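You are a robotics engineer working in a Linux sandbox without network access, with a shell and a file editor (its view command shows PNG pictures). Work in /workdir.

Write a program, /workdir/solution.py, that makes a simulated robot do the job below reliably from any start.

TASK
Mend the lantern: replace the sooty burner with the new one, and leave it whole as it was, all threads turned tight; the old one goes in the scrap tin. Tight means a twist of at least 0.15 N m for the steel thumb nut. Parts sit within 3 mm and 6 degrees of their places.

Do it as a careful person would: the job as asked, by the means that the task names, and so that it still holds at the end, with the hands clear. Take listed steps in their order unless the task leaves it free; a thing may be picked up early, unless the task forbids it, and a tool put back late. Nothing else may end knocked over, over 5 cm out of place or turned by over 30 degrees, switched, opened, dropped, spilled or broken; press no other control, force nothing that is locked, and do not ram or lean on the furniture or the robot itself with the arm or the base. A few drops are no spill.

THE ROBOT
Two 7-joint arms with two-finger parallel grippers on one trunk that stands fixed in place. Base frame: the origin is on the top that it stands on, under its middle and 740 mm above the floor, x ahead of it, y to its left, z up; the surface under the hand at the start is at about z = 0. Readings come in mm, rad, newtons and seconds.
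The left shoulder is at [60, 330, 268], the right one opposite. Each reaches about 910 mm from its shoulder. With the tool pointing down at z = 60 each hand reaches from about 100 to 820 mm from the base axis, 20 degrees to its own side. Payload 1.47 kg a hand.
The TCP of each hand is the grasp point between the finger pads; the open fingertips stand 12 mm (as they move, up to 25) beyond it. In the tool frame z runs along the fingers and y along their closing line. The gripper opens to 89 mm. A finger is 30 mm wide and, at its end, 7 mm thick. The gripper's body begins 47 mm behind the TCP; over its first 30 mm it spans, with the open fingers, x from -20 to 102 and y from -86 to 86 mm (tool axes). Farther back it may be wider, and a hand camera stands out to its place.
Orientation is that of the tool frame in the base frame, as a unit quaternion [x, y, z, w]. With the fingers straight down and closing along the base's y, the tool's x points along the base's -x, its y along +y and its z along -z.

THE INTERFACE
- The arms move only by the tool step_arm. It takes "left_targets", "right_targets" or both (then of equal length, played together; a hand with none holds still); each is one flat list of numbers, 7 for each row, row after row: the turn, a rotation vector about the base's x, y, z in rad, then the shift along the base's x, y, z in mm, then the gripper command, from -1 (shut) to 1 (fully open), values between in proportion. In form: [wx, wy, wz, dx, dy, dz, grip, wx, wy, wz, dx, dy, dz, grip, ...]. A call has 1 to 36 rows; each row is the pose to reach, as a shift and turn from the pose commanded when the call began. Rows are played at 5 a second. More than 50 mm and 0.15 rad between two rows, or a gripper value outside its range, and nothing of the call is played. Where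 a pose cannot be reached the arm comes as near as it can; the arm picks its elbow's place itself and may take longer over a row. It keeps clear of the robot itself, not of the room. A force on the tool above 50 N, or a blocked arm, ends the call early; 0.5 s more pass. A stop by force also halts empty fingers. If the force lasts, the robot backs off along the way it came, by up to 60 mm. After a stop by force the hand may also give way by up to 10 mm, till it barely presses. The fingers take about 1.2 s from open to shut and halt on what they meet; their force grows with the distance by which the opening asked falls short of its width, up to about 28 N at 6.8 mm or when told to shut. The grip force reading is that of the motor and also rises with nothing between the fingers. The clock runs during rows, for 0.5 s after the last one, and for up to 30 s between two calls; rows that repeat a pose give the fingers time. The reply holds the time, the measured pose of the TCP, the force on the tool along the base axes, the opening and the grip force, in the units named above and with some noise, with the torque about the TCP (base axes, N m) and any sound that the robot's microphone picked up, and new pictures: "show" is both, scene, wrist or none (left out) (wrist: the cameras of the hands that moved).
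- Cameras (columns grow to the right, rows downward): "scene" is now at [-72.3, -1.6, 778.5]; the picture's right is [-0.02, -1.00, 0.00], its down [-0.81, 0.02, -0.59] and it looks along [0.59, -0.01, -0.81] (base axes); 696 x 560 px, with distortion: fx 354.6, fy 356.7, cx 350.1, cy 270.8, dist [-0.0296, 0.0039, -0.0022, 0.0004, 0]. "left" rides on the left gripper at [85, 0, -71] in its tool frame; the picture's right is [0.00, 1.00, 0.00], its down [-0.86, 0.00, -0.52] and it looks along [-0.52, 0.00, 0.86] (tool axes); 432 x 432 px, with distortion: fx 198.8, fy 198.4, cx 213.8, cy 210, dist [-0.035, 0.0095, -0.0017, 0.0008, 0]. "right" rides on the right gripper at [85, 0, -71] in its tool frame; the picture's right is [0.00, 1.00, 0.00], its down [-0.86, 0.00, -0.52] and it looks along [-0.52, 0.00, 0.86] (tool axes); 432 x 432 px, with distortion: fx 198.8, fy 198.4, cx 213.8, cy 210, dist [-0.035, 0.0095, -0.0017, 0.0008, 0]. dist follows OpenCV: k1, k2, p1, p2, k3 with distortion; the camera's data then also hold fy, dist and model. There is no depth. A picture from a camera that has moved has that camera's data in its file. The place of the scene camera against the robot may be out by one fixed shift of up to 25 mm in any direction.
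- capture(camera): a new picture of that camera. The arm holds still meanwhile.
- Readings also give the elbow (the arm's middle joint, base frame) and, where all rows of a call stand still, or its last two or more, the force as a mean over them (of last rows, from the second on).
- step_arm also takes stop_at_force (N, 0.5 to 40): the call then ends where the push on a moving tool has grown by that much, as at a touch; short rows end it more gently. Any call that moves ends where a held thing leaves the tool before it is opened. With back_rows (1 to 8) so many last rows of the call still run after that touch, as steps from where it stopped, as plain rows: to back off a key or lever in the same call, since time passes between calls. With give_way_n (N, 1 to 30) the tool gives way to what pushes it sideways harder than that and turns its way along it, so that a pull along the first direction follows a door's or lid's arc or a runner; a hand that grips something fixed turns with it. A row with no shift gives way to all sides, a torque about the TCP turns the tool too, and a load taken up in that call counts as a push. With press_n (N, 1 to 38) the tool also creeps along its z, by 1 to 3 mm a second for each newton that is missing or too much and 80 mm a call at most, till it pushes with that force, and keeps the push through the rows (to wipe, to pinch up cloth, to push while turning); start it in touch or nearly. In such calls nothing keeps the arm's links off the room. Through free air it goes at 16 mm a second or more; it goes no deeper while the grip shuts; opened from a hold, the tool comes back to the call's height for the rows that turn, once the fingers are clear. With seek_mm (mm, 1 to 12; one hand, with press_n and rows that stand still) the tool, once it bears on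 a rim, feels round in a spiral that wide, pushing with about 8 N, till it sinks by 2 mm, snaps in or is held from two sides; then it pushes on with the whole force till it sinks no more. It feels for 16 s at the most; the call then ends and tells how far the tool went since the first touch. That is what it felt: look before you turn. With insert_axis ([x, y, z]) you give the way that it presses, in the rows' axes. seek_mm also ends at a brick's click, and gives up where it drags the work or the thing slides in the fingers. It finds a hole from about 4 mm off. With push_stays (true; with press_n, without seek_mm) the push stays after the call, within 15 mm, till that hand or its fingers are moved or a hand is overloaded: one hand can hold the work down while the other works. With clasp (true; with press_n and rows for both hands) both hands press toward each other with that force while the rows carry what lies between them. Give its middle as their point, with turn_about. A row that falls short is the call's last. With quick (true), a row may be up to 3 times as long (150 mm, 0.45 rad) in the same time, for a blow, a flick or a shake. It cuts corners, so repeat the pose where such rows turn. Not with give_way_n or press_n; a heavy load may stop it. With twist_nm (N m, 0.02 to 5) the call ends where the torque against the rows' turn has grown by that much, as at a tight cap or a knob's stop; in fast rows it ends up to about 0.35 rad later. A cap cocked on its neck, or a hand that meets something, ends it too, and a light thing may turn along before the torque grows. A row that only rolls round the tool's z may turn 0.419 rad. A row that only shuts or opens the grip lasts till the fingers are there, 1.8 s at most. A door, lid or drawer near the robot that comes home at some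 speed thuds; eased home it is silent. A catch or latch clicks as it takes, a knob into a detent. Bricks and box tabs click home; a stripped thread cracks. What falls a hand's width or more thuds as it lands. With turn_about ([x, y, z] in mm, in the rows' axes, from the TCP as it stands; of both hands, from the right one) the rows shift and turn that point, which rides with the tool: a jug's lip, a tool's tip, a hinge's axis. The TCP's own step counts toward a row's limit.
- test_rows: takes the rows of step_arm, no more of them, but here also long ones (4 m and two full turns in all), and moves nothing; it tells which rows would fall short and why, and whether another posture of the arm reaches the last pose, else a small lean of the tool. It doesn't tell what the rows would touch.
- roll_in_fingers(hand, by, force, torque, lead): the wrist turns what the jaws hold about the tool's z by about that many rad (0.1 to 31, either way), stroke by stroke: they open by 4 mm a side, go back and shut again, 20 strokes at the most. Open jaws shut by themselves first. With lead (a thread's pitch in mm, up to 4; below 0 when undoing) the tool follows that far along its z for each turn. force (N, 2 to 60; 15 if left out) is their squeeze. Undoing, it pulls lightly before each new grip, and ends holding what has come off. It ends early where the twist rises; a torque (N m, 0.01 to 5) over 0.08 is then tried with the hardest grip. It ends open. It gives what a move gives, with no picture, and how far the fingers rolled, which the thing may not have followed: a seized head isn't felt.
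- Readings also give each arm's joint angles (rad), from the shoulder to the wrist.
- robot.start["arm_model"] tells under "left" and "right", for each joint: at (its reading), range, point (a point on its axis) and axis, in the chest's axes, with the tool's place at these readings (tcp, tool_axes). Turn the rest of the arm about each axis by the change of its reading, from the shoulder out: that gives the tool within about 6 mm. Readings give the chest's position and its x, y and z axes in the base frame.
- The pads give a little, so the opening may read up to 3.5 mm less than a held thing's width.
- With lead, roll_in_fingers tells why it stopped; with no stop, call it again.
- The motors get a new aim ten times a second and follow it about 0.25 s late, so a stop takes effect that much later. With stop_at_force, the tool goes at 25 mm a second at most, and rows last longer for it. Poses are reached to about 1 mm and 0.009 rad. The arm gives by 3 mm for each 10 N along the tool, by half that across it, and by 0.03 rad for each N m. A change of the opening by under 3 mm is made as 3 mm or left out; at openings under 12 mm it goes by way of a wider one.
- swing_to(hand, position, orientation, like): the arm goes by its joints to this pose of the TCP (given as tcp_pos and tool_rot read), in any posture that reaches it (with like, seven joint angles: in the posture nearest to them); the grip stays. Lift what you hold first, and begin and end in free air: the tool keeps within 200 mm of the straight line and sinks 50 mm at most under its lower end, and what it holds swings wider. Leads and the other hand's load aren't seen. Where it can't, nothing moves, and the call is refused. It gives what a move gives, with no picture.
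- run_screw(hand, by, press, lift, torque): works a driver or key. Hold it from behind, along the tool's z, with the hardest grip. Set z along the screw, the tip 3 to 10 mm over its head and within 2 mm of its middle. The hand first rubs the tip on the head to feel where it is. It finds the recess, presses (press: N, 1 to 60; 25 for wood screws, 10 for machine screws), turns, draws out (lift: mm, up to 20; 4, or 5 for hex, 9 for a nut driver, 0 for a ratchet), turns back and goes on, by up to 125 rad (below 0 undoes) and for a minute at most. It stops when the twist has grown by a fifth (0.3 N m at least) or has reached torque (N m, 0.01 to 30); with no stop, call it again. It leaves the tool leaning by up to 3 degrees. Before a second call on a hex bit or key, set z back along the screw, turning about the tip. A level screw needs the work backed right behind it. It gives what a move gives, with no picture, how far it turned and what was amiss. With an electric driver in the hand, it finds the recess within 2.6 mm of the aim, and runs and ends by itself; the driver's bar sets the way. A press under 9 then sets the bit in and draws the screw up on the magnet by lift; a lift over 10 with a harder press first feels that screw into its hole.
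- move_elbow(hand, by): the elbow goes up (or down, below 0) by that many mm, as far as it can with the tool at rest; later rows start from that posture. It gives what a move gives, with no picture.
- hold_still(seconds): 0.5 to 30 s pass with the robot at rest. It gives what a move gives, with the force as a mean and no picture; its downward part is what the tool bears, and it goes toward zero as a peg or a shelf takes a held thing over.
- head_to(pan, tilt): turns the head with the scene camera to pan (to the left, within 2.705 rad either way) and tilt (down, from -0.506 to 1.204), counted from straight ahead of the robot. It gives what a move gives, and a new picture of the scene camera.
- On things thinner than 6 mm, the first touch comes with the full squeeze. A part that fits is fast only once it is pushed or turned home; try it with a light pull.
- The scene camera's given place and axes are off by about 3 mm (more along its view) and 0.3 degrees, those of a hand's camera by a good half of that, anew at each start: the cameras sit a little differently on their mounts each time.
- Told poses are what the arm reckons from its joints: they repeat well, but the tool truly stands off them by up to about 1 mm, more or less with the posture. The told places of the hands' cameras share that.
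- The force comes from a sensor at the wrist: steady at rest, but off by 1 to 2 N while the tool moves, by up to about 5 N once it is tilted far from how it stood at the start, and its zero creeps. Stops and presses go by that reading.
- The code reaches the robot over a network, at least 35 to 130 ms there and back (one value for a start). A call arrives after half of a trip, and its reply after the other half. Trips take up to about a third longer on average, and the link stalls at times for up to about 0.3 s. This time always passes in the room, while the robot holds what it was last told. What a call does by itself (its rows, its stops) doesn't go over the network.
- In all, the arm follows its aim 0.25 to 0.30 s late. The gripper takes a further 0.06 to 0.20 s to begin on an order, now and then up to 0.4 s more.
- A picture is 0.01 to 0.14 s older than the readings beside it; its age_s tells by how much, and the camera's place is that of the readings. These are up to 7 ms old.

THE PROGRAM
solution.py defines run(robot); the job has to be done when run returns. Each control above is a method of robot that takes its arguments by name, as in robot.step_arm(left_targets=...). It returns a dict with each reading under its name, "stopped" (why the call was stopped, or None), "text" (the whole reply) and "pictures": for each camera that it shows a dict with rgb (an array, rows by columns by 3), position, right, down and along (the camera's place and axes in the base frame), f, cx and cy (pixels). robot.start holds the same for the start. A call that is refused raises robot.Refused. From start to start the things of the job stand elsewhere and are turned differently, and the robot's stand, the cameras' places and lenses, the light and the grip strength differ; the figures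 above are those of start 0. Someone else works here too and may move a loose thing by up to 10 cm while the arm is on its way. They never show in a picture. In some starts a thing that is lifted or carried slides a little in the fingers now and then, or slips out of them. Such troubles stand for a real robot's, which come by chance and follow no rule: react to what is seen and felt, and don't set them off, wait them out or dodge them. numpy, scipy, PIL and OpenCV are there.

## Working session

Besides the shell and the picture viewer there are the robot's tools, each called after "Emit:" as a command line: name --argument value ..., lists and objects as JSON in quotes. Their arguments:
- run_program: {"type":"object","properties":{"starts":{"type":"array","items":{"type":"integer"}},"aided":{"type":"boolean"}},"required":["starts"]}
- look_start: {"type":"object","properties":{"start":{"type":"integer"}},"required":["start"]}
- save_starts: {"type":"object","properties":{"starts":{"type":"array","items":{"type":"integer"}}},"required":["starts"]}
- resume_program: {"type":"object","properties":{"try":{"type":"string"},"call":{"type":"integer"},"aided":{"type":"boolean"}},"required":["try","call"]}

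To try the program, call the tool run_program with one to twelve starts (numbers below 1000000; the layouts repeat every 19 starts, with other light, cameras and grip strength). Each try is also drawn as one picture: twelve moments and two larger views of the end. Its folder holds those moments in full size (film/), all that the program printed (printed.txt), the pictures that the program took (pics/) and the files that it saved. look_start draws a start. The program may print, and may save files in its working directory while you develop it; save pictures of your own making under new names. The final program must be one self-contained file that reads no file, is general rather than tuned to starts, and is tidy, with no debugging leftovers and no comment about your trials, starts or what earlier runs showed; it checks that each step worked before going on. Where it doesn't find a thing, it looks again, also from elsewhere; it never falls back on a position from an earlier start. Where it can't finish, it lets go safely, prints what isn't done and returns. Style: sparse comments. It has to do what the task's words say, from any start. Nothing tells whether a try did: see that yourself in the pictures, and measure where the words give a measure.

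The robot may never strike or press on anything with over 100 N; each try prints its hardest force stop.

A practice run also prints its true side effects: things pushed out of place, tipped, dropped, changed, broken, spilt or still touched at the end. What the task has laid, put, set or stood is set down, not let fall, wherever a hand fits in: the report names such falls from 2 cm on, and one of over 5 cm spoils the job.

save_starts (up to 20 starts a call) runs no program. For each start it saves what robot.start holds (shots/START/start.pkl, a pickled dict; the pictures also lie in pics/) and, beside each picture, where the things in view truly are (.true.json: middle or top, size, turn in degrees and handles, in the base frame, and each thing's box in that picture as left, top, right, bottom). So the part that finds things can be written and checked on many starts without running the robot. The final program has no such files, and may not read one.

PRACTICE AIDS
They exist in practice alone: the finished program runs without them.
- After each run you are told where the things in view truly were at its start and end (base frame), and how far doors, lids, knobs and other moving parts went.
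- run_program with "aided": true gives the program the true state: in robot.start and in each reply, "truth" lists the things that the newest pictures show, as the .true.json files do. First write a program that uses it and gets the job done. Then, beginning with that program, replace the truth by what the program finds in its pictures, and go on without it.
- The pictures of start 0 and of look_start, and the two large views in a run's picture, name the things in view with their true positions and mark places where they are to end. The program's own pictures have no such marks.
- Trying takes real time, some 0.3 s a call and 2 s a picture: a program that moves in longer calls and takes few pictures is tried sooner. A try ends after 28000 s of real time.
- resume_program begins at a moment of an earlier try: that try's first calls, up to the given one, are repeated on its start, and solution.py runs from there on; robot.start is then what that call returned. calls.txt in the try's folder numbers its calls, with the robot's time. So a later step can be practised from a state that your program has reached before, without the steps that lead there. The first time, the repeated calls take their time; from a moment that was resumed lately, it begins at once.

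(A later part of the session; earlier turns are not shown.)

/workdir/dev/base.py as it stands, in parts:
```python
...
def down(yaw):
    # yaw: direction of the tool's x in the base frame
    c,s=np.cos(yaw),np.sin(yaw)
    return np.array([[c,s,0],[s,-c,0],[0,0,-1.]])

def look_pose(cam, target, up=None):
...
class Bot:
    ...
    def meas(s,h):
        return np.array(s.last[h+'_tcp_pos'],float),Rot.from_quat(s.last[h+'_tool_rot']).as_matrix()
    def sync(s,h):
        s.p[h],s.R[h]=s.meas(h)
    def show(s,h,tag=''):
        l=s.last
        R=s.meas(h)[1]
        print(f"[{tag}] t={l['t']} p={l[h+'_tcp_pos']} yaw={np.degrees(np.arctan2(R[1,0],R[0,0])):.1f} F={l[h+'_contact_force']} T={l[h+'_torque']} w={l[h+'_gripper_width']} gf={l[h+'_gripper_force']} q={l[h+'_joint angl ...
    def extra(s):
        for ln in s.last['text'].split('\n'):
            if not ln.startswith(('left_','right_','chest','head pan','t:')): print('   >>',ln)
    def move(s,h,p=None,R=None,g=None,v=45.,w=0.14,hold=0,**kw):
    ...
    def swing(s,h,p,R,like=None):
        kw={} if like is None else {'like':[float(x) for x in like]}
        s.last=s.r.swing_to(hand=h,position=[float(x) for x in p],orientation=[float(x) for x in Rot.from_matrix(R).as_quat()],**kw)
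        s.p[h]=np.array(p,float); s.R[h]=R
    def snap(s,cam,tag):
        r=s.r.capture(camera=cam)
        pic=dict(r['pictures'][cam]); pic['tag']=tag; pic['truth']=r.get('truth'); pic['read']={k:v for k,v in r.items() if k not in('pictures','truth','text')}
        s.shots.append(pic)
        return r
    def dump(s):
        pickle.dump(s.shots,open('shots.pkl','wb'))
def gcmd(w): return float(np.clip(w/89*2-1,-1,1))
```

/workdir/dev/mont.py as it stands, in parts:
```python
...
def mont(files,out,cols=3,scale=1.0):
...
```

View /workdir/dev/a.png

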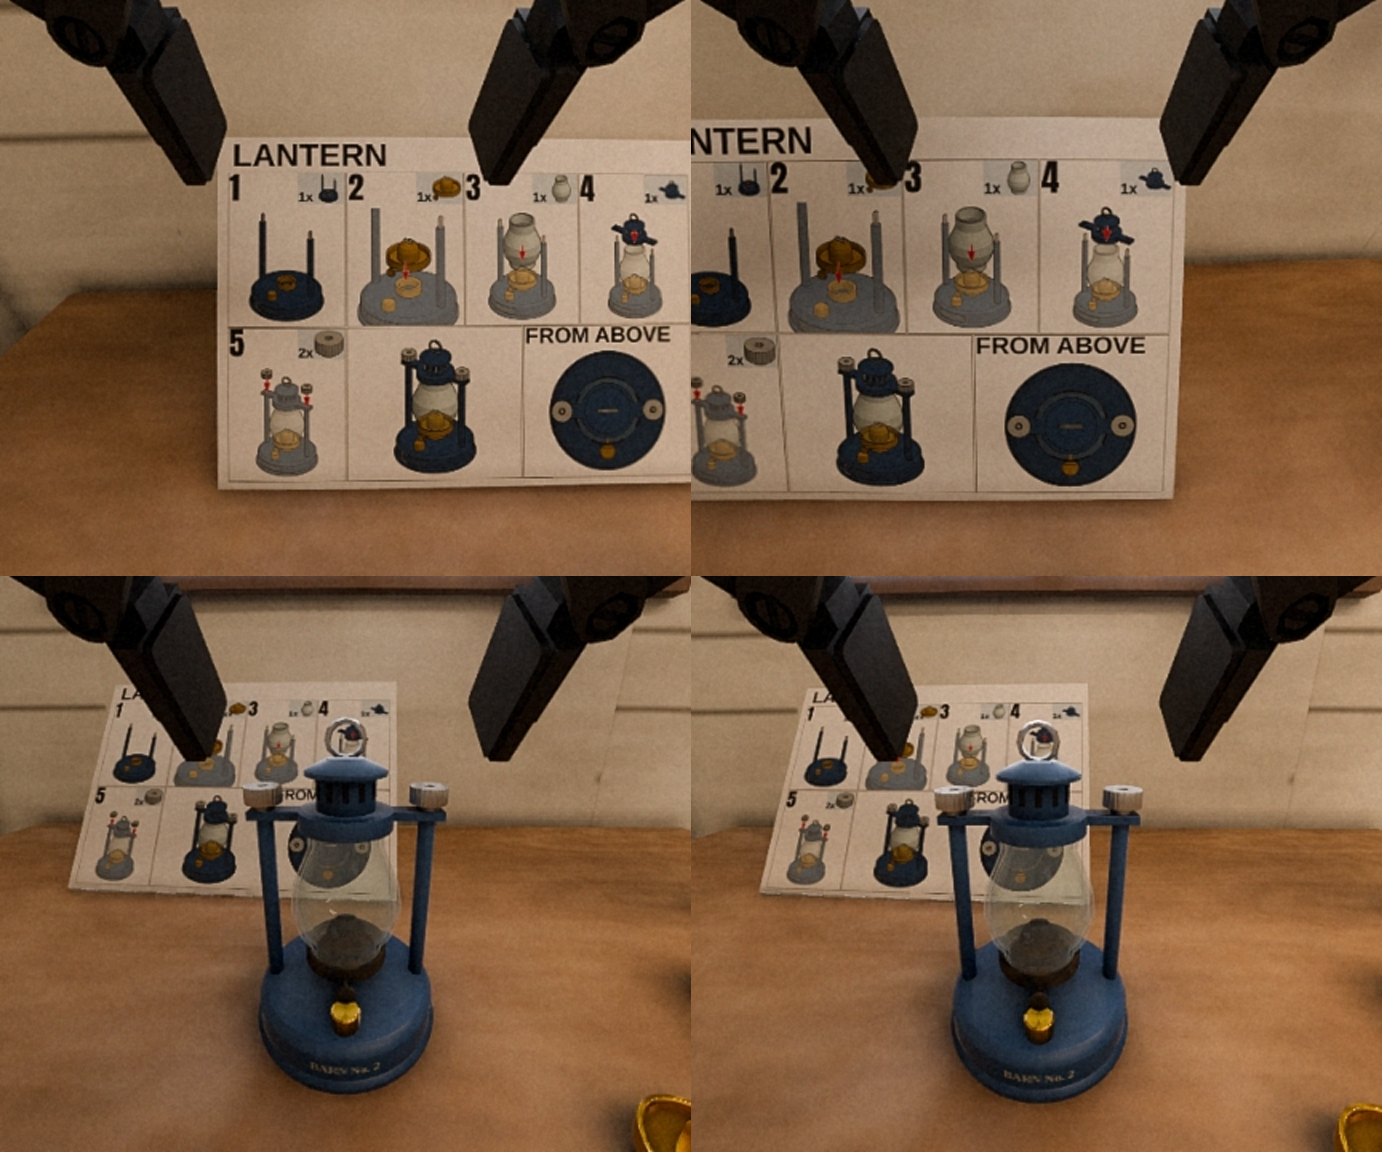

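```bash
cd /workdir; cat > dev/e3.py <<'E'
def run(robot):
    b=Bot(robot)
    L=np.array([330,72,0.])
    h='right'
    a=np.radians(-134+90); m=np.array([np.cos(a),np.sin(a),0])
    try:
        # gripper portrait: left hand hangs, right camera looks at it
        G=np.array([300,130,300.])
        b.move('left',G,down(np.pi))
        d=np.array([0,-1,0.])
        p,R=look_pose(G+d*210+[0,0,40],G+[0,0,40],(0,0,1))
        print(p,R)
        b.move(h,[p[0],p[1]-50,380],down(np.pi/2)); b.show(h); b.extra()
        b.move(h,p,R,hold=2); b.show(h); b.extra()
        for yaw,w in [(180,89),(180,24),(270,24),(270,89),(240,30)]:
            b.move('left',G,down(np.radians(yaw)),g=gcmd(w),hold=7); b.show('left'); b.extra()
            b.snap(h,f'g{yaw}_{w}'); b.shots[-1]['other']=b.meas('left')
        b.move('left',[200,450,400],down(np.pi))
        d=np.array([-0.5,-1,0.]); d/=np.linalg.norm(d)
        for i,(cam,tg) in enumerate([
            (L+d*185+[0,0,230],L+[0,0,170]),
            (L+d*185+[0,0,170],L+[0,0,130]),
            (L+d*185+[0,0,130],L+[0,0,40]),
            ]):
            p,R=look_pose(cam,tg,(0,0,1))
            b.move(h,[p[0],p[1],b.p[h][2]],R)
            b.move(h,p,R,hold=2); b.show(h,i); b.extra()
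            r=b.snap(h,str(i))
    finally:
        b.dump()
E
cat dev/base.py dev/e3.py > solution.py
```

```text
(no output)
```

Emit:
run_program --starts '[1]' --aided true

```text
start 1: the program ran to its end; ended at 35 s after 23 calls; force stops 0; side effects: none; picture: runs/004_start1/film.png
truly, at the start (base frame, mm): lantern base middle [330.0, 72.0, 84.0], turned -134.0 degrees; new burner middle [128.0, 25.0, 21.0], turned -80.0 degrees; lantern globe middle [330.0, 72.0, 100.0], turned -134.0 degrees; lantern hood middle [330.0, 72.0, 178.0], turned -134.0 degrees; steel thumb nut middle [366.0, 110.0, 163.0], turned -134.0 degrees; steel thumb nut middle [294.0, 35.0, 163.0], turned -134.0 degrees; sooty burner middle [325.0, 77.0, 57.0], turned -134.0 degrees; lan scrap top [66.0, -136.0, 4.0], turned -148.0 degrees; lantern leaflet middle [608.0, 4.0, 133.0], turned -138.0 degrees
truly, at the end (base frame, mm): lantern base middle [330.0, 72.0, 84.0], turned -134.0 degrees; new burner middle [128.0, 25.0, 21.0], turned -80.0 degrees; lantern globe middle [330.0, 72.0, 100.0], turned -134.0 degrees; lantern hood middle [330.0, 72.0, 178.0], turned -134.0 degrees; steel thumb nut middle [366.0, 110.0, 163.0], turned -134.0 degrees; steel thumb nut middle [294.0, 35.0, 163.0], turned -134.0 degrees; sooty burner middle [325.0, 77.0, 57.0], turned -134.0 degrees; lan scrap top [66.0, -136.0, 4.0], turned -148.0 degrees; scrap tin middle [66.0, -136.0, 14.0], turned -148.0 degrees; lantern leaflet middle [608.0, 4.0, 133.0], turned -138.0 degrees
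0 F=[-0.5, -0.3, -0.1] T=[-0.05, 0.05, -0.08] w=88.9 gf=0.1 q=[1.6, 0.258, -1.115, 2.805, 2.306, 2.176, -2.765] stop=None
   >> right joints allow a turn about the tool's z of: [5.934, -0.873]
[] t=10.9 p=[299.6, 130.3, 300.3] yaw=-179.9 F=[0.2, 0.1, -0.3] T=[-0.01, 0.04, 0.0] w=88.9 gf=0.0 q=[0.904, -0.581, -0.161, 2.351, -0.089, 1.368, -2.351] stop=None
   >> left joints allow a turn about the tool's z of: [2.094, -6.283]
[] t=14.3 p=[299.6, 130.3, 300.2] yaw=-179.9 F=[0.2, 0.1, -0.5] T=[-0.02, 0.03, 0.01] w=24.5 gf=0.0 q=[0.904, -0.581, -0.161, 2.351, -0.089, 1.368, -2.351] stop=None
   >> left joints allow a turn about the tool's z of: [2.094, -6.283]
[] t=19.0 p=[299.4, 130.0, 299.8] yaw=-90.0 F=[0.4, -0.2, -0.4] T=[0.02, 0.06, 0.0] w=24.5 gf=0.0 q=[0.552, -0.578, 0.112, 2.354, 0.063, 1.363, -0.939] stop=None
   >> left joints allow a turn about the tool's z of: [3.665, -4.712]
[] t=22.4 p=[299.6, 130.2, 299.9] yaw=-90.0 F=[0.3, -0.1, -0.3] T=[0.02, 0.05, 0.0] w=88.9 gf=0.1 q=[0.552, -0.578, 0.112, 2.354, 0.063, 1.363, -0.939] stop=None
   >> left joints allow a turn about the tool's z of: [3.665, -4.712]
[] t=25.4 p=[299.8, 129.9, 300.0] yaw=-119.9 F=[0.0, -0.1, -0.1] T=[0.02, 0.01, -0.01] w=29.7 gf=0.1 q=[0.668, -0.572, 0.021, 2.354, 0.012, 1.36, -1.408] stop=None
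   >> left joints allow a turn about the tool's z of: [3.142, -5.236]
[0] t=30.8 p=[287.1, -14.6, 223.4] yaw=-117.2 F=[-0.3, 0.0, 0.1] T=[-0.04, 0.02, -0.06] w=88.9 gf=0.0 q=[0.595, -0.166, 0.093, 3.136, 2.731, 1.649, -3.06] stop=None
   >> right hand out of reach, approached as far as the arm can: row 3 (row 3: the arm would meet the robot's body; short by 25.0 mm and 0.0 rad)
   >> right joints allow a turn about the tool's z of: [6.109, 0.0]
[1] t=32.7 p=[287.0, -14.6, 223.2] yaw=-116.4 F=[-0.3, 0.0, 0.0] T=[-0.03, 0.01, -0.06] w=88.9 gf=0.1 q=[0.595, -0.147, 0.091, 3.135, 2.73, 1.672, -3.067] stop=None
   >> right hand out of reach, approached as far as the arm can: row 1 (row 1: the arm would meet the robot's body; short by 25.0 mm and 0.0 rad)
   >> right joints allow a turn about the tool's z of: [6.109, 0.0]
[2] t=34.6 p=[287.0, -14.6, 223.2] yaw=-116.4 F=[-0.3, -0.2, -0.1] T=[-0.02, 0.0, -0.04] w=88.9 gf=0.0 q=[0.595, -0.147, 0.091, 3.135, 2.73, 1.672, -3.067] stop=None
   >> right hand out of reach, approached as far as the arm can: row 1 (row 1: the arm would meet the robot's body; short by 30.0 mm and 0.0 rad)
   >> right joints allow a turn about the tool's z of: [6.109, 0.0]
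```

```bash
cd /workdir; cat > dev/vis.py <<'E'
import numpy as np,cv2,pickle
def proj(pic,P):
    P=np.asarray(P,float); d=P-pic['position']
    z=d@pic['along']; x=d@pic['right']/z; y=d@pic['down']/z
    k1,k2,p1,p2,k3=pic['dist']; r2=x*x+y*y; k=1+r2*(k1+r2*(k2+r2*k3))
    return np.stack([pic['f']*(x*k+2*p1*x*y+p2*(r2+2*x*x))+pic['cx'],pic['fy']*(y*k+p1*(r2+2*y*y)+2*p2*x*y)+pic['cy']],-1)
def ortho(pic,o,u,v,ur,vr,sc=4,grid=10,gamma=0.7,off=0.0):
    us=np.arange(ur[0],ur[1],1/sc); vs=np.arange(vr[1],vr[0],-1/sc)
    P=np.array(o,float)+us[None,:,None]*np.array(u,float)+vs[:,None,None]*np.array(v,float)
    m=(proj(pic,P)+off).astype(np.float32)
    im=cv2.remap(pic['rgb'][:,:,::-1].copy(),m[...,0],m[...,1],cv2.INTER_CUBIC)
    im=((im/255.)**gamma*255).astype(np.uint8)
    if grid:
        ov=im.copy()
        for a in range(int(np.ceil(ur[0]/grid))*grid,int(ur[1]),grid):
            x=int((a-ur[0])*sc); cv2.line(ov,(x,0),(x,im.shape[0]),(0,255,0) if a%50 else (0,0,255),1)
        for a in range(int(np.ceil(vr[0]/grid))*grid,int(vr[1]),grid):
            y=int((vr[1]-a)*sc); cv2.line(ov,(0,y),(im.shape[1],y),(0,255,0) if a%50 else (0,0,255),1)
        im=cv2.addWeighted(im,0.75,ov,0.25,0)
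        for a in range(int(np.ceil(ur[0]/grid))*grid,int(ur[1]),grid):
            if a%20==0: cv2.putText(im,str(a),(int((a-ur[0])*sc)-8,10),0,0.35,(0,255,255))
        for a in range(int(np.ceil(vr[0]/grid))*grid,int(vr[1]),grid):
            cv2.putText(im,str(a),(0,int((vr[1]-a)*sc)+4),0,0.35,(0,255,255))
    return im
E
python3 - <<'E'
import sys; sys.path.insert(0,'dev')
from vis import *; from mont import mont
S=pickle.load(open('runs/004_start1/shots.pkl','rb'))
print(S[0]['position'])
mont([ortho(s,s['other'][0],[1,0,0],[0,0,1],(-110,110),(-35,200),2.6) for s in S[:4]],'dev/a.png',2)
S=pickle.load(open('runs/003_start1/shots.pkl','rb'))
a=np.radians(-134)
print(S[3]['position'])
cv2.imwrite('dev/b.png',ortho(S[3],[330,72.4,0],[np.cos(a),np.sin(a),0],[0,0,1],(-85,85),(-10,220),4.5))
E
```

```text
[299.7 -80.2 339.6]
[188.9 208.7 210.1]
```

View /workdir/dev/a.png

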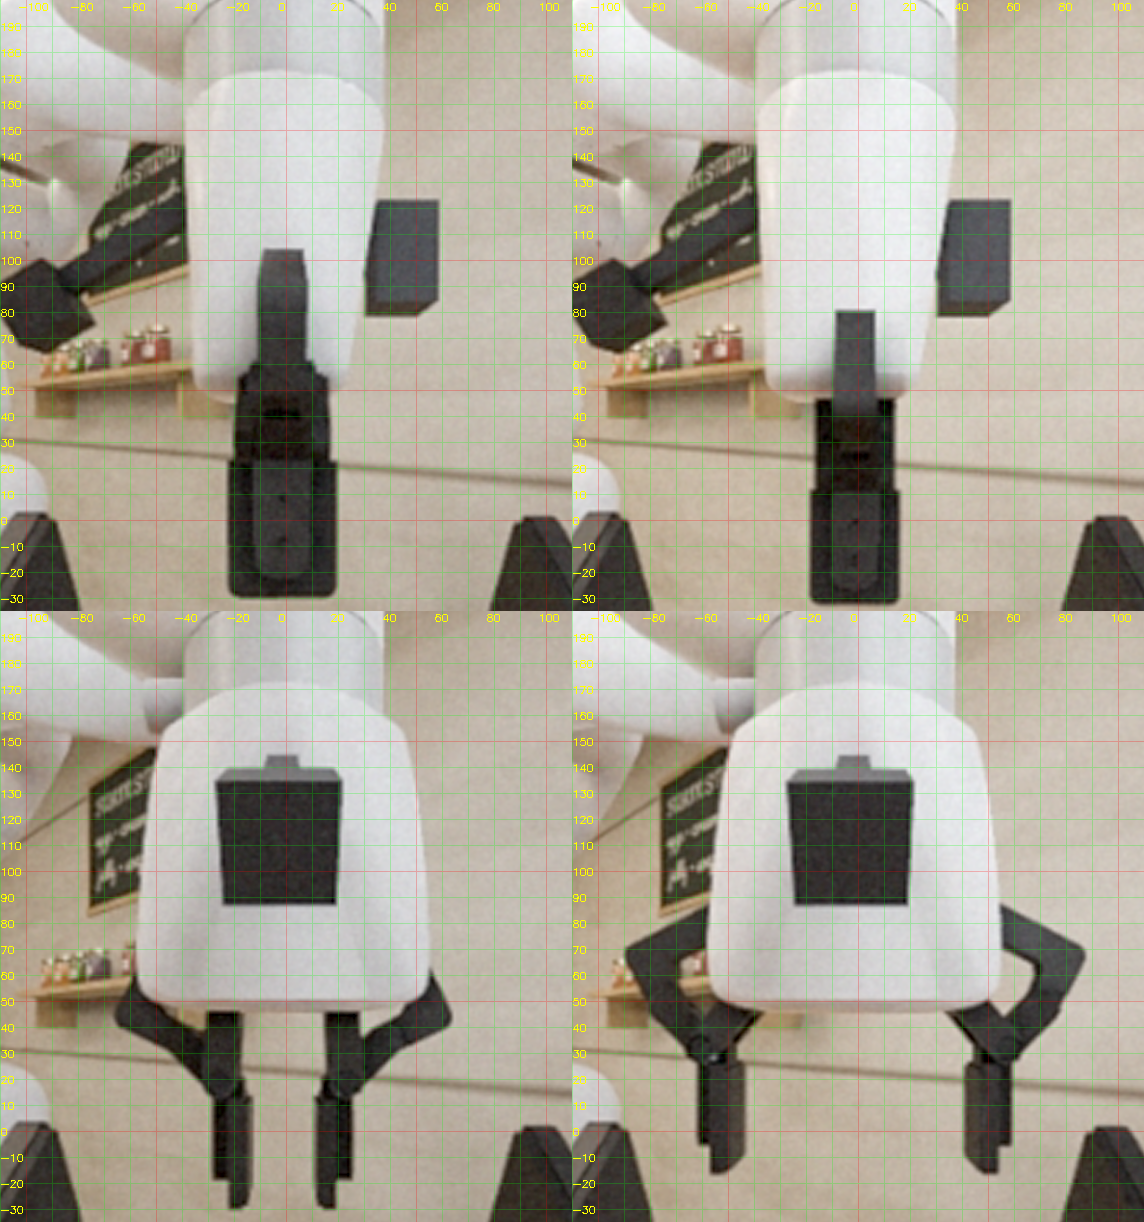

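View /workdir/dev/b.png

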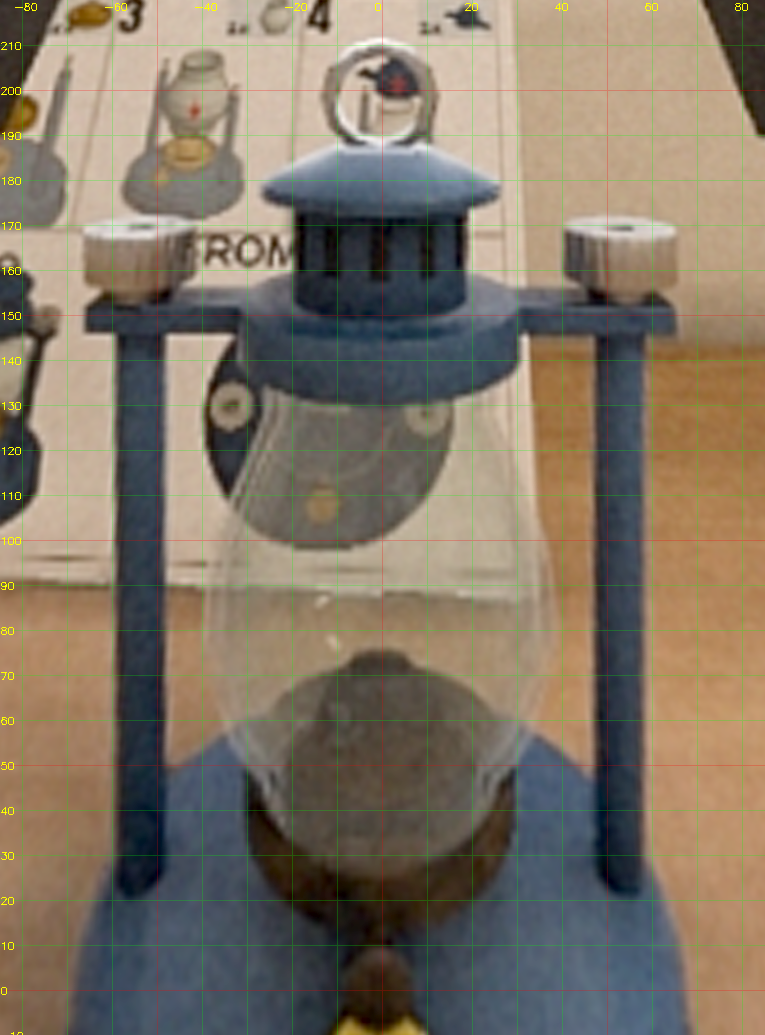

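```bash
cd /workdir; cat >> dev/base.py <<'E'
def tr(r,names=('base','nut','hood','globe','burner')):
    for t in r.get('truth') or []:
        if any(n in t['name'] for n in names): print('     T',t['name'],t.get('centre'),t['yaw'],t.get('tilt'),t.get('foot_top_z'))
def brief(b,h,tag=''):
    l=b.last; R=b.meas(h)[1]
    print(f"[{tag}] t={l['t']} p={l[h+'_tcp_pos']} yaw={np.degrees(np.arctan2(R[1,0],R[0,0])):.1f} F={l[h+'_contact_force']} T={l[h+'_torque']} w={l[h+'_gripper_width']} gf={l[h+'_gripper_force']}",l['stopped'] or '')
    for ln in l['text'].split('\n'):
        if not ln.startswith(('left_','right_','chest','head pan','t:')) and 'joints allow' not in ln: print('   >>',ln)
E
cat > dev/e4.py <<'E'
def run(robot):
    b=Bot(robot)
    L=np.array([506,-82,0.]); N=np.array([454,-81,0.])
    h='right'
    try:
        b.move(h,N+[0,0,250],down(np.pi),g=gcmd(38),hold=2); brief(b,h)
        p,R=look_pose(L+[-30,230,190],L+[-30,0,150],(0,0,1))
        b.move('left',[p[0],p[1]+60,350],down(np.pi/2)); brief(b,'left')
        b.move('left',p,R,hold=2); brief(b,'left')
        b.move(h,N+[0,0,185],v=15,hold=2,stop_at_force=5); brief(b,h)
        b.snap(h,'at'); b.snap('left','at')
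        b.move(h,g=-1,hold=3); brief(b,h,'shut')
        b.snap(h,'shut'); tr(b.snap('left','shut'))
        for a in (1,2,3,5,8,12,20,30):
            b.move(h,R=down(np.pi+np.radians(a)),w=0.03,hold=2); brief(b,h,a)
        b.snap(h,'turned'); tr(b.snap('left','turned'))
        print(b.last['text'])
    finally:
        b.dump()
E
cat dev/base.py dev/e4.py > solution.py
```

```text
(no output)
```

Emit:
run_program --starts '[17]' --aided true

```text
start 17: the program ran to its end; ended at 30 s after 19 calls; force stops 0; side effects: lan nut1 is still touched; picture: runs/005_start17/film.png
truly, at the start (base frame, mm): lantern base middle [506.0, -82.0, 84.0], turned 179.0 degrees; new burner middle [489.0, 98.0, 21.0], turned -136.0 degrees; lantern globe middle [506.0, -82.0, 100.0], turned 179.0 degrees; lantern hood middle [506.0, -82.0, 178.0], turned 179.0 degrees; steel thumb nut middle [558.0, -83.0, 163.0], turned 179.0 degrees; steel thumb nut middle [454.0, -81.0, 163.0], turned 179.0 degrees; sooty burner middle [506.0, -75.0, 57.0], turned 179.0 degrees; lan scrap top [300.0, 37.0, 4.0], turned -158.0 degrees; scrap tin middle [300.0, 37.0, 14.0], turned -158.0 degrees
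truly, at the end (base frame, mm): lantern base middle [506.0, -82.0, 84.0], turned 179.0 degrees; new burner middle [489.0, 98.0, 21.0], turned -136.0 degrees; lantern globe middle [506.0, -82.0, 100.0], turned 179.0 degrees; lantern hood middle [506.0, -82.0, 178.0], turned 179.0 degrees; steel thumb nut middle [558.0, -83.0, 163.0], turned 179.0 degrees; steel thumb nut middle [454.0, -81.0, 164.0], turned -151.0 degrees; sooty burner middle [506.0, -75.0, 57.0], turned 179.0 degrees; lan scrap top [300.0, 37.0, 4.0], turned -158.0 degrees; scrap tin middle [300.0, 37.0, 14.0], turned -158.0 degrees
ern globe [506.0, -82.0, 100.0] 179.0 0 [50.0, 150.0]
     T lantern hood [506.0, -82.0, 178.0] 179.0 0 [144.0, 212.0]
     T steel thumb nut [558.0, -83.0, 163.0] 179.0 0 [156.0, 171.0]
     T steel thumb nut [454.0, -80.0, 163.0] 179.0 0 [156.0, 171.0]
     T sooty burner [506.0, -75.0, 57.0] 179.0 0 [36.0, 78.0]
[1] t=19.2 p=[453.9, -80.4, 184.9] yaw=-179.0 F=[0.3, -0.2, 0.2] T=[0.03, 0.01, -0.01] w=24.1 gf=27.9 
[2] t=20.4 p=[453.9, -80.4, 184.9] yaw=-178.1 F=[0.3, -0.2, 0.1] T=[0.09, 0.03, -0.12] w=24.1 gf=28.2 
[3] t=21.6 p=[453.9, -80.4, 184.9] yaw=-177.3 F=[-0.2, -0.4, 0.1] T=[0.02, -0.01, -0.04] w=24.1 gf=28.0 
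[5] t=23.0 p=[453.9, -80.4, 184.9] yaw=-175.1 F=[-0.2, -0.3, 0.2] T=[0.04, -0.02, -0.06] w=24.1 gf=28.3 
[8] t=24.4 p=[453.9, -80.4, 184.9] yaw=-172.0 F=[-0.1, 0.2, 0.0] T=[-0.02, -0.02, -0.04] w=24.1 gf=27.9 
[12] t=26.0 p=[453.9, -80.4, 184.9] yaw=-167.9 F=[0.0, 0.2, -0.1] T=[-0.03, 0.0, -0.03] w=24.1 gf=28.4 
[20] t=27.9 p=[453.9, -80.4, 184.9] yaw=-160.2 F=[-0.3, 0.0, 0.2] T=[0.02, -0.03, -0.01] w=24.1 gf=28.2 
[30] t=30.1 p=[453.7, -80.4, 184.9] yaw=-149.7 F=[0.4, -0.2, 0.2] T=[-0.09, -0.01, 0.01] w=24.1 gf=27.6 
     T lantern base [506.0, -82.0, 84.0] 179.0 0 [0.0, 167.0]
     T new burner [489.0, 98.0, 21.0] -136.0 0 [0.0, 42.0]
     T lantern globe [506.0, -82.0, 100.0] 179.0 0 [50.0, 150.0]
     T lantern hood [506.0, -82.0, 178.0] 179.0 0 [144.0, 212.0]
     T steel thumb nut [558.0, -83.0, 163.0] 179.0 0 [156.0, 171.0]
     T steel thumb nut [454.0, -81.0, 164.0] -151.0 0 [156.0, 171.0]
     T sooty burner [506.0, -75.0, 57.0] 179.0 0 [36.0, 78.0]
t: 30.1
left_tcp_pos: [461.8, 51.8, 135.8]
left_tool_rot: [0.439, -0.353, 0.519, 0.643]
left_contact_force: [0.9, -0.3, -1.9]
left_mean force: [0.67, -0.29, -1.82]
left_torque: [-0.26, -0.03, -0.13]
left_gripper_width: 88.8
left_gripper_force: 0.0
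left_joint angles: [1.951, -1.77, -1.974, 2.253, 0.506, 0.691, -2.231]
left_elbow: [210.3, 574.9, 189.8]
right_tcp_pos: [453.7, -80.4, 184.9]
right_tool_rot: [-0.261, 0.965, 0.0, -0.001]
right_contact_force: [0.4, -0.2, 0.2]
right_mean force: [-0.04, 0.1, 0.38]
right_torque: [-0.09, -0.01, 0.01]
right_gripper_width: 24.1
right_gripper_force: 27.6
right_joint angles: [-0.302, 0.058, 0.878, 2.126, -0.054, 0.983, -3.065]
right_elbow: [120.0, -306.1, 559.0]
right joints allow a turn about the tool's z of: [6.109, 0.0]
chest position: [0.1, 0.0, 268.0]
chest axes: [[1.0, 0.0, 0.0], [0.0, 1.0, 0.0], [0.0, 0.0, 1.0]]
head pan, tilt: [-0.143, 0.977]
```

```bash
cd /workdir; cat >> dev/base.py <<'E'
import builtins
_log=open('log.txt','w')
def print(*a):
    builtins.print(*a,file=_log,flush=True)
def rows(b,h,steps,**kw):
    # steps: absolute (p, R, g)
    out=[]
    for p,R,g in steps:
        out+=[*Rot.from_matrix(R@b.R[h].T).as_rotvec(),*(np.array(p)-b.p[h]),g]
    b.last=b.r.step_arm(**{h+'_targets':[float(x) for x in out]},**kw)
    b.p[h],b.R[h],b.g[h]=np.array(steps[-1][0],float),steps[-1][1],steps[-1][2]
    if b.last['stopped']: b.sync(h)
    return b.last
E
cat > dev/e5.py <<'E'
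def run(robot):
    b=Bot(robot)
    h='right'; b.g[h]=-1
    N=np.array([453.9,-80.5,185.])
    t0=time.time()
    try:
        A=np.radians(np.linspace(205,125,5))
        for k in range(40):
            st=[(b.p[h],b.R[h],gcmd(32))]+[(N,down(a),gcmd(32)) for a in A]+[(N,down(A[-1]),gcmd(32))]+[(N,down(A[-1]),-1)]
            st+=[(N+[0,0,i*0.2],down(a),-1) for i,a in enumerate(A[::-1])][1:]
            st+=[st[-1]]*2
            rows(b,h,st); brief(b,h,k); print('   mean',b.last.get(h+'_mean force'),time.time()-t0)
            r=b.snap('left',f's{k}'); tr(r,('nut',))
            nut=[t for t in r['truth'] if 'nut' in t['name'] and t['centre'][0]<500][0]
            N[2]=185+nut['foot_top_z'][0]-156
            if nut['tilt']>1 or nut['foot_top_z'][0]>=167: break
    finally:
        b.dump()
E
cat dev/base.py dev/e5.py > solution.py
```

```text
(no output)
```

Emit:
resume_program --try "005_start17" --call 19 --aided true

```text
start 17: the program ran to its end; ended at 222 s after 80 calls; force stops 0; side effects: lan nut1 is still touched; picture: runs/006_start17/film.png
truly, at the start (base frame, mm): lantern base middle [506.0, -82.0, 84.0], turned 179.0 degrees; new burner middle [489.0, 98.0, 21.0], turned -136.0 degrees; lantern globe middle [506.0, -82.0, 100.0], turned 179.0 degrees; lantern hood middle [506.0, -82.0, 178.0], turned 179.0 degrees; steel thumb nut middle [558.0, -83.0, 163.0], turned 179.0 degrees; steel thumb nut middle [454.0, -81.0, 163.0], turned 179.0 degrees; sooty burner middle [506.0, -75.0, 57.0], turned 179.0 degrees; lan scrap top [300.0, 37.0, 4.0], turned -158.0 degrees; scrap tin middle [300.0, 37.0, 14.0], turned -158.0 degrees
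truly, at the end (base frame, mm): lantern base middle [507.0, -81.0, 84.0], turned -180.0 degrees; new burner middle [489.0, 98.0, 21.0], turned -136.0 degrees; lantern globe middle [507.0, -81.0, 100.0], turned -180.0 degrees; lantern hood middle [507.0, -82.0, 178.0], turned -179.0 degrees; steel thumb nut middle [559.0, -81.0, 163.0], turned -180.0 degrees; steel thumb nut middle [454.0, -81.0, 170.0], turned 173.0 degrees; sooty burner middle [507.0, -75.0, 57.0], turned -180.0 degrees; lan scrap top [300.0, 37.0, 4.0], turned -158.0 degrees; scrap tin middle [300.0, 37.0, 14.0], turned -158.0 degrees
```

```bash
cd /workdir; grep -v '558.0' runs/006*/log.txt | cut -c1-170 | head -70
```

```text
[0] t=34.9 p=[454.0, -80.6, 185.2] yaw=-154.9 F=[-2.7, -0.2, 0.1] T=[0.05, 0.03, 0.0] w=24.1 gf=27.5 
   mean [-2.61, -0.48, -0.12] 7.318053960800171
     T steel thumb nut [559.0, -83.0, 164.0] 179.0 0 [156.0, 171.0]
     T steel thumb nut [455.0, -80.0, 164.0] -71.0 0 [156.0, 172.0]
[1] t=40.5 p=[454.2, -80.6, 185.2] yaw=-155.2 F=[0.9, 0.4, -2.8] T=[0.04, -0.06, 0.01] w=22.4 gf=28.2 
   mean [0.68, 0.17, -0.41] 18.17293930053711
     T steel thumb nut [454.0, -81.0, 164.0] 4.0 0 [156.0, 171.0]
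[2] t=45.7 p=[454.8, -80.5, 186.6] yaw=-155.2 F=[-0.2, 2.5, 2.0] T=[-0.01, -0.04, -0.01] w=23.1 gf=28.2 
   mean [0.23, 0.71, 0.47] 28.776936292648315
     T steel thumb nut [454.0, -81.0, 164.0] 84.0 0 [157.0, 172.0]
[3] t=51.2 p=[454.0, -80.7, 185.9] yaw=-155.3 F=[0.2, -0.3, -2.0] T=[-0.09, -0.07, -0.02] w=23.8 gf=27.7 
   mean [-0.67, 0.13, -0.44] 39.21502494812012
     T steel thumb nut [454.0, -81.0, 164.0] 167.0 0 [157.0, 172.0]
[4] t=55.8 p=[454.0, -80.6, 187.3] yaw=-155.2 F=[-0.1, 1.2, 0.1] T=[0.03, 0.01, 0.03] w=24.1 gf=28.2 
   mean [0.53, 1.22, -0.07] 47.24226140975952
     T steel thumb nut [557.0, -83.0, 163.0] 179.0 0 [156.0, 171.0]
     T steel thumb nut [453.0, -81.0, 165.0] -113.0 0 [157.0, 172.0]
[5] t=60.1 p=[454.0, -80.6, 186.8] yaw=-155.2 F=[-2.5, -0.5, -0.2] T=[0.02, 0.1, 0.0] w=23.8 gf=27.9 
   mean [-2.6, -0.76, 0.01] 55.347638845443726
     T steel thumb nut [561.0, -82.0, 163.0] 178.0 0 [156.0, 171.0]
     T steel thumb nut [457.0, -79.0, 165.0] -32.0 0 [157.0, 172.0]
[6] t=65.6 p=[454.9, -80.4, 188.0] yaw=-155.3 F=[-0.6, -0.3, 2.4] T=[-0.02, 0.02, 0.02] w=22.4 gf=27.8 
   mean [0.12, -0.21, 0.94] 65.4959716796875
     T steel thumb nut [559.0, -82.0, 163.0] 179.0 0 [156.0, 171.0]
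     T steel thumb nut [455.0, -80.0, 165.0] 48.0 0 [158.0, 173.0]
[7] t=70.7 p=[454.3, -81.1, 187.1] yaw=-155.2 F=[0.6, 0.6, -2.4] T=[-0.01, -0.09, 0.01] w=23.1 gf=28.1 
   mean [0.62, 0.8, -0.34] 75.40032649040222
     T steel thumb nut [454.0, -81.0, 165.0] 129.0 0 [158.0, 173.0]
[8] t=76.4 p=[454.5, -81.2, 188.7] yaw=-155.3 F=[-1.4, -0.8, 2.1] T=[0.03, -0.05, 0.02] w=24.1 gf=27.4 
   mean [-0.5, -0.16, 0.46] 86.54288101196289
     T steel thumb nut [559.0, -81.0, 163.0] -180.0 0 [156.0, 171.0]
     T steel thumb nut [455.0, -81.0, 166.0] -150.0 0 [158.0, 173.0]
[9] t=80.9 p=[454.6, -81.0, 187.9] yaw=-154.9 F=[0.4, 0.1, 0.5] T=[0.0, 0.01, 0.02] w=24.1 gf=27.8 
   mean [0.17, -0.03, 0.2] 94.61832332611084
     T steel thumb nut [559.0, -81.0, 163.0] -180.0 0 [156.0, 171.0]
     T steel thumb nut [455.0, -81.0, 166.0] -70.0 0 [158.0, 173.0]
[10] t=86.2 p=[454.1, -80.7, 187.2] yaw=-155.2 F=[-0.2, -0.6, -1.8] T=[0.01, -0.08, -0.03] w=22.4 gf=27.6 
   mean [0.5, -0.18, -0.41] 104.37839674949646
     T steel thumb nut [559.0, -81.0, 163.0] 180.0 0 [156.0, 171.0]
     T steel thumb nut [455.0, -80.0, 166.0] 4.0 0 [158.0, 174.0]
[11] t=90.7 p=[454.8, -80.4, 188.4] yaw=-155.3 F=[0.8, 0.9, 0.2] T=[-0.03, -0.03, 0.03] w=23.1 gf=27.9 
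   mean [0.84, 0.78, -0.11] 112.30212140083313
     T steel thumb nut [454.0, -81.0, 166.0] 84.0 0 [159.0, 174.0]
[12] t=96.0 p=[454.6, -80.8, 189.5] yaw=-155.3 F=[-0.8, -0.1, -0.1] T=[0.01, -0.09, 0.02] w=24.1 gf=28.0 
   mean [-0.93, -0.12, 0.23] 121.85680794715881
     T steel thumb nut [559.0, -81.0, 163.0] 180.0 0 [156.0, 171.0]
     T steel thumb nut [455.0, -81.0, 166.0] 165.0 0 [159.0, 174.0]
[13] t=101.1 p=[454.6, -80.7, 188.0] yaw=-155.2 F=[1.1, 0.1, -2.2] T=[0.05, -0.06, 0.01] w=24.1 gf=27.7 
   mean [0.59, -0.25, -0.45] 131.61856269836426
     T steel thumb nut [454.0, -81.0, 167.0] -115.0 0 [159.0, 174.0]
[14] t=105.6 p=[453.9, -80.9, 189.1] yaw=-155.3 F=[-0.1, 0.2, 0.0] T=[0.02, -0.05, 0.02] w=22.4 gf=27.7 
   mean [-0.09, -0.29, 0.13] 140.0320656299591
     T steel thumb nut [454.0, -81.0, 167.0] -42.0 0 [159.0, 174.0]
[15] t=110.3 p=[454.6, -80.4, 189.7] yaw=-155.0 F=[0.5, 2.3, 0.0] T=[0.0, -0.04, 0.0] w=23.1 gf=28.1 
   mean [0.53, 1.2, 0.05] 149.06016731262207
     T steel thumb nut [454.0, -81.0, 167.0] 39.0 0 [160.0, 175.0]
[16] t=114.8 p=[454.5, -80.7, 190.3] yaw=-155.3 F=[-2.1, 0.0, -0.1] T=[0.01, 0.08, 0.02] w=24.1 gf=27.5 
   mean [-1.87, -0.16, -0.12] 158.63317275047302
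     T steel thumb nut [455.0, -81.0, 168.0] 120.0 0 [160.0, 175.0]
[17] t=119.3 p=[454.3, -80.7, 190.2] yaw=-155.3 F=[0.3, 0.9, 0.3] T=[-0.02, -0.05, -0.01] w=24.1 gf=28.0 
   mean [0.25, 0.95, 0.12] 166.9683632850647
     T steel thumb nut [454.0, -81.0, 168.0] -160.0 0 [160.0, 175.0]
[18] t=124.0 p=[454.3, -80.7, 190.3] yaw=-155.0 F=[0.7, 0.2, -0.4] T=[0.02, 0.0, 0.01] w=22.4 gf=27.5 
   mean [0.61, 0.07, -0.06] 176.31891775131226
     T steel thumb nut [454.0, -81.0, 168.0] -86.0 0 [160.0, 175.0]
[19] t=128.7 p=[455.0, -80.3, 190.0] yaw=-155.0 F=[0.7, 0.2, -0.3] T=[0.01, -0.01, 0.0] w=23.1 gf=27.7 
   mean [0.61, 0.24, -0.06] 184.8927857875824
     T steel thumb nut [559.0, -81.0, 163.0] 180.0 0 [156.0, 171.0]
     T steel thumb nut [455.0, -81.0, 168.0] -5.0 0 [160.0, 175.0]
[20] t=133.0 p=[454.3, -80.3, 190.3] yaw=-155.0 F=[0.5, 0.3, 0.0] T=[0.03, -0.06, 0.02] w=24.1 gf=28.1 
```

```bash
cd /workdir; grep -E 'nut \[45' runs/006*/log.txt | cut -c24-170 | tail -21; python3 - <<'E'
import sys; sys.path.insert(0,'dev')
from vis import *; from mont import mont
S=pickle.load(open('runs/006_start17/shots.pkl','rb'))
S5=pickle.load(open('runs/005_start17/shots.pkl','rb'))
ims=[ortho(s,[506,-81,0],[1,0,0],[0,0,1],(-85,30),(135,225),5) for s in (S5[1],S[-1])]
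ims+=[cv2.resize(s['rgb'][130:310,100:330,::-1],None,fx=2.5,fy=2.5,interpolation=cv2.INTER_CUBIC) for s in (S5[0],S5[4])]
mont(ims,'dev/a.png',2)
E
```

```text
[455.0, -81.0, 168.0] -5.0 0 [160.0, 175.0]
[454.0, -81.0, 168.0] 76.0 0 [161.0, 176.0]
[455.0, -81.0, 169.0] 157.0 0 [161.0, 176.0]
[454.0, -80.0, 169.0] -131.0 0 [161.0, 176.0]
[454.0, -81.0, 169.0] -50.0 0 [161.0, 176.0]
[455.0, -81.0, 169.0] 32.0 0 [162.0, 177.0]
[454.0, -81.0, 169.0] 112.0 0 [162.0, 177.0]
[456.0, -80.0, 170.0] -167.0 0 [162.0, 178.0]
[455.0, -80.0, 170.0] -88.0 0 [162.0, 177.0]
[454.0, -80.0, 170.0] 2.0 0 [162.0, 178.0]
[454.0, -81.0, 170.0] 84.0 0 [162.0, 178.0]
[454.0, -81.0, 170.0] 169.0 0 [163.0, 178.0]
[454.0, -81.0, 171.0] -108.0 0 [163.0, 178.0]
[454.0, -81.0, 170.0] -28.0 0 [163.0, 178.0]
[454.0, -81.0, 170.0] 48.0 0 [162.0, 177.0]
[454.0, -81.0, 170.0] 128.0 0 [162.0, 177.0]
[454.0, -81.0, 170.0] -151.0 0 [162.0, 177.0]
[454.0, -81.0, 170.0] -70.0 0 [163.0, 178.0]
[455.0, -81.0, 170.0] 9.0 0 [163.0, 178.0]
[454.0, -81.0, 171.0] 93.0 0 [163.0, 178.0]
[454.0, -81.0, 170.0] 173.0 0 [162.0, 177.0]
```

View /workdir/dev/a.png

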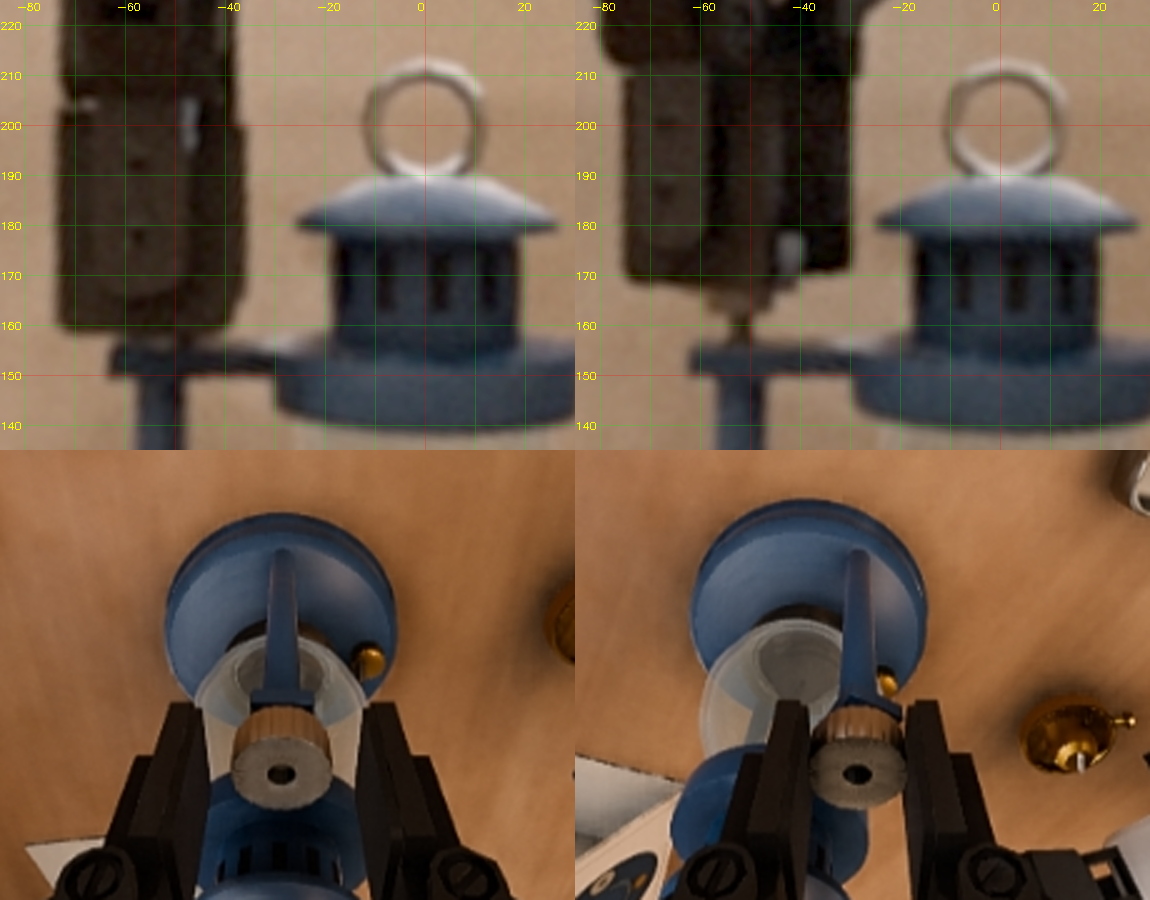

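```bash
cd /workdir; cat >> dev/base.py <<'E'
def find(r,name):
    return [t for t in r['truth'] if name in t['name']]
E
cat > dev/e6.py <<'E'
def run(robot):
    b=Bot(robot)
    t0=time.time(); print(t0)
    base=find(robot.start,'base')[0]; L=np.array(base['centre'])*[1,1,0]
    N=min([np.array(t['centre'])*[1,1,0] for t in find(robot.start,'nut')],key=lambda p:p[0])
    h='right' if L[1]<0 else 'left'; o='left' if h=='right' else 'right'; sg=1 if h=='left' else -1
    yaw=np.arctan2(*(L-N)[1::-1])
    try:
        b.move(o,[300,-sg*400,400])
        b.move(h,N+[0,0,280],down(yaw-sg*1.5),g=gcmd(38)); b.show(h)
        b.move(h,N+[0,0,240],down(yaw),hold=2); b.show(h)
        b.snap(h,'above')
        b.move(h,N+[0,0,186],v=15,hold=2,stop_at_force=5); brief(b,h)
        b.snap(h,'at')
        b.move(h,g=-1,hold=3); brief(b,h,'shut')
        for a in (1,2,3,4,6,8,12,16,20,25):
            b.move(h,R=down(yaw-np.radians(a)),w=0.03,hold=2); brief(b,h,a)
            if a in (4,8,16,25): tr(b.snap(h,'turned'),('base','nut'))
        b.last=robot.hold_still(seconds=1); print(b.last['text'])
        b.move(h,g=gcmd(34),hold=3); brief(b,h,'open')
        b.move(h,N+[0,0,250]); 
        r=b.snap(h,'x'); base=find(r,'base')[0]; L=np.array(base['centre'])*[1,1,0]
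        b.move(h,L+[0,0,250],down(np.radians(base['yaw']+180)),g=gcmd(20),hold=2)
        b.snap(h,'ring')
        b.move(h,L+[0,0,217],hold=6); brief(b,h);print(b.last[h+'_mean force'])
        b.move(h,g=-1,hold=3); brief(b,h,'shut')
        b.move(h,L+[0,0,225],v=2,hold=6); brief(b,h,'lifted');print(b.last[h+'_mean force'])
        tr(b.snap(h,'lifted'),('base',))
        b.move(h,L+[0,0,217],v=2,hold=6); brief(b,h)
        b.move(h,g=gcmd(34),hold=3); brief(b,h,'open')
    finally:
        b.dump(); print(time.time()-t0)
E
cat dev/base.py dev/e6.py > solution.py
```

```text
(no output)
```

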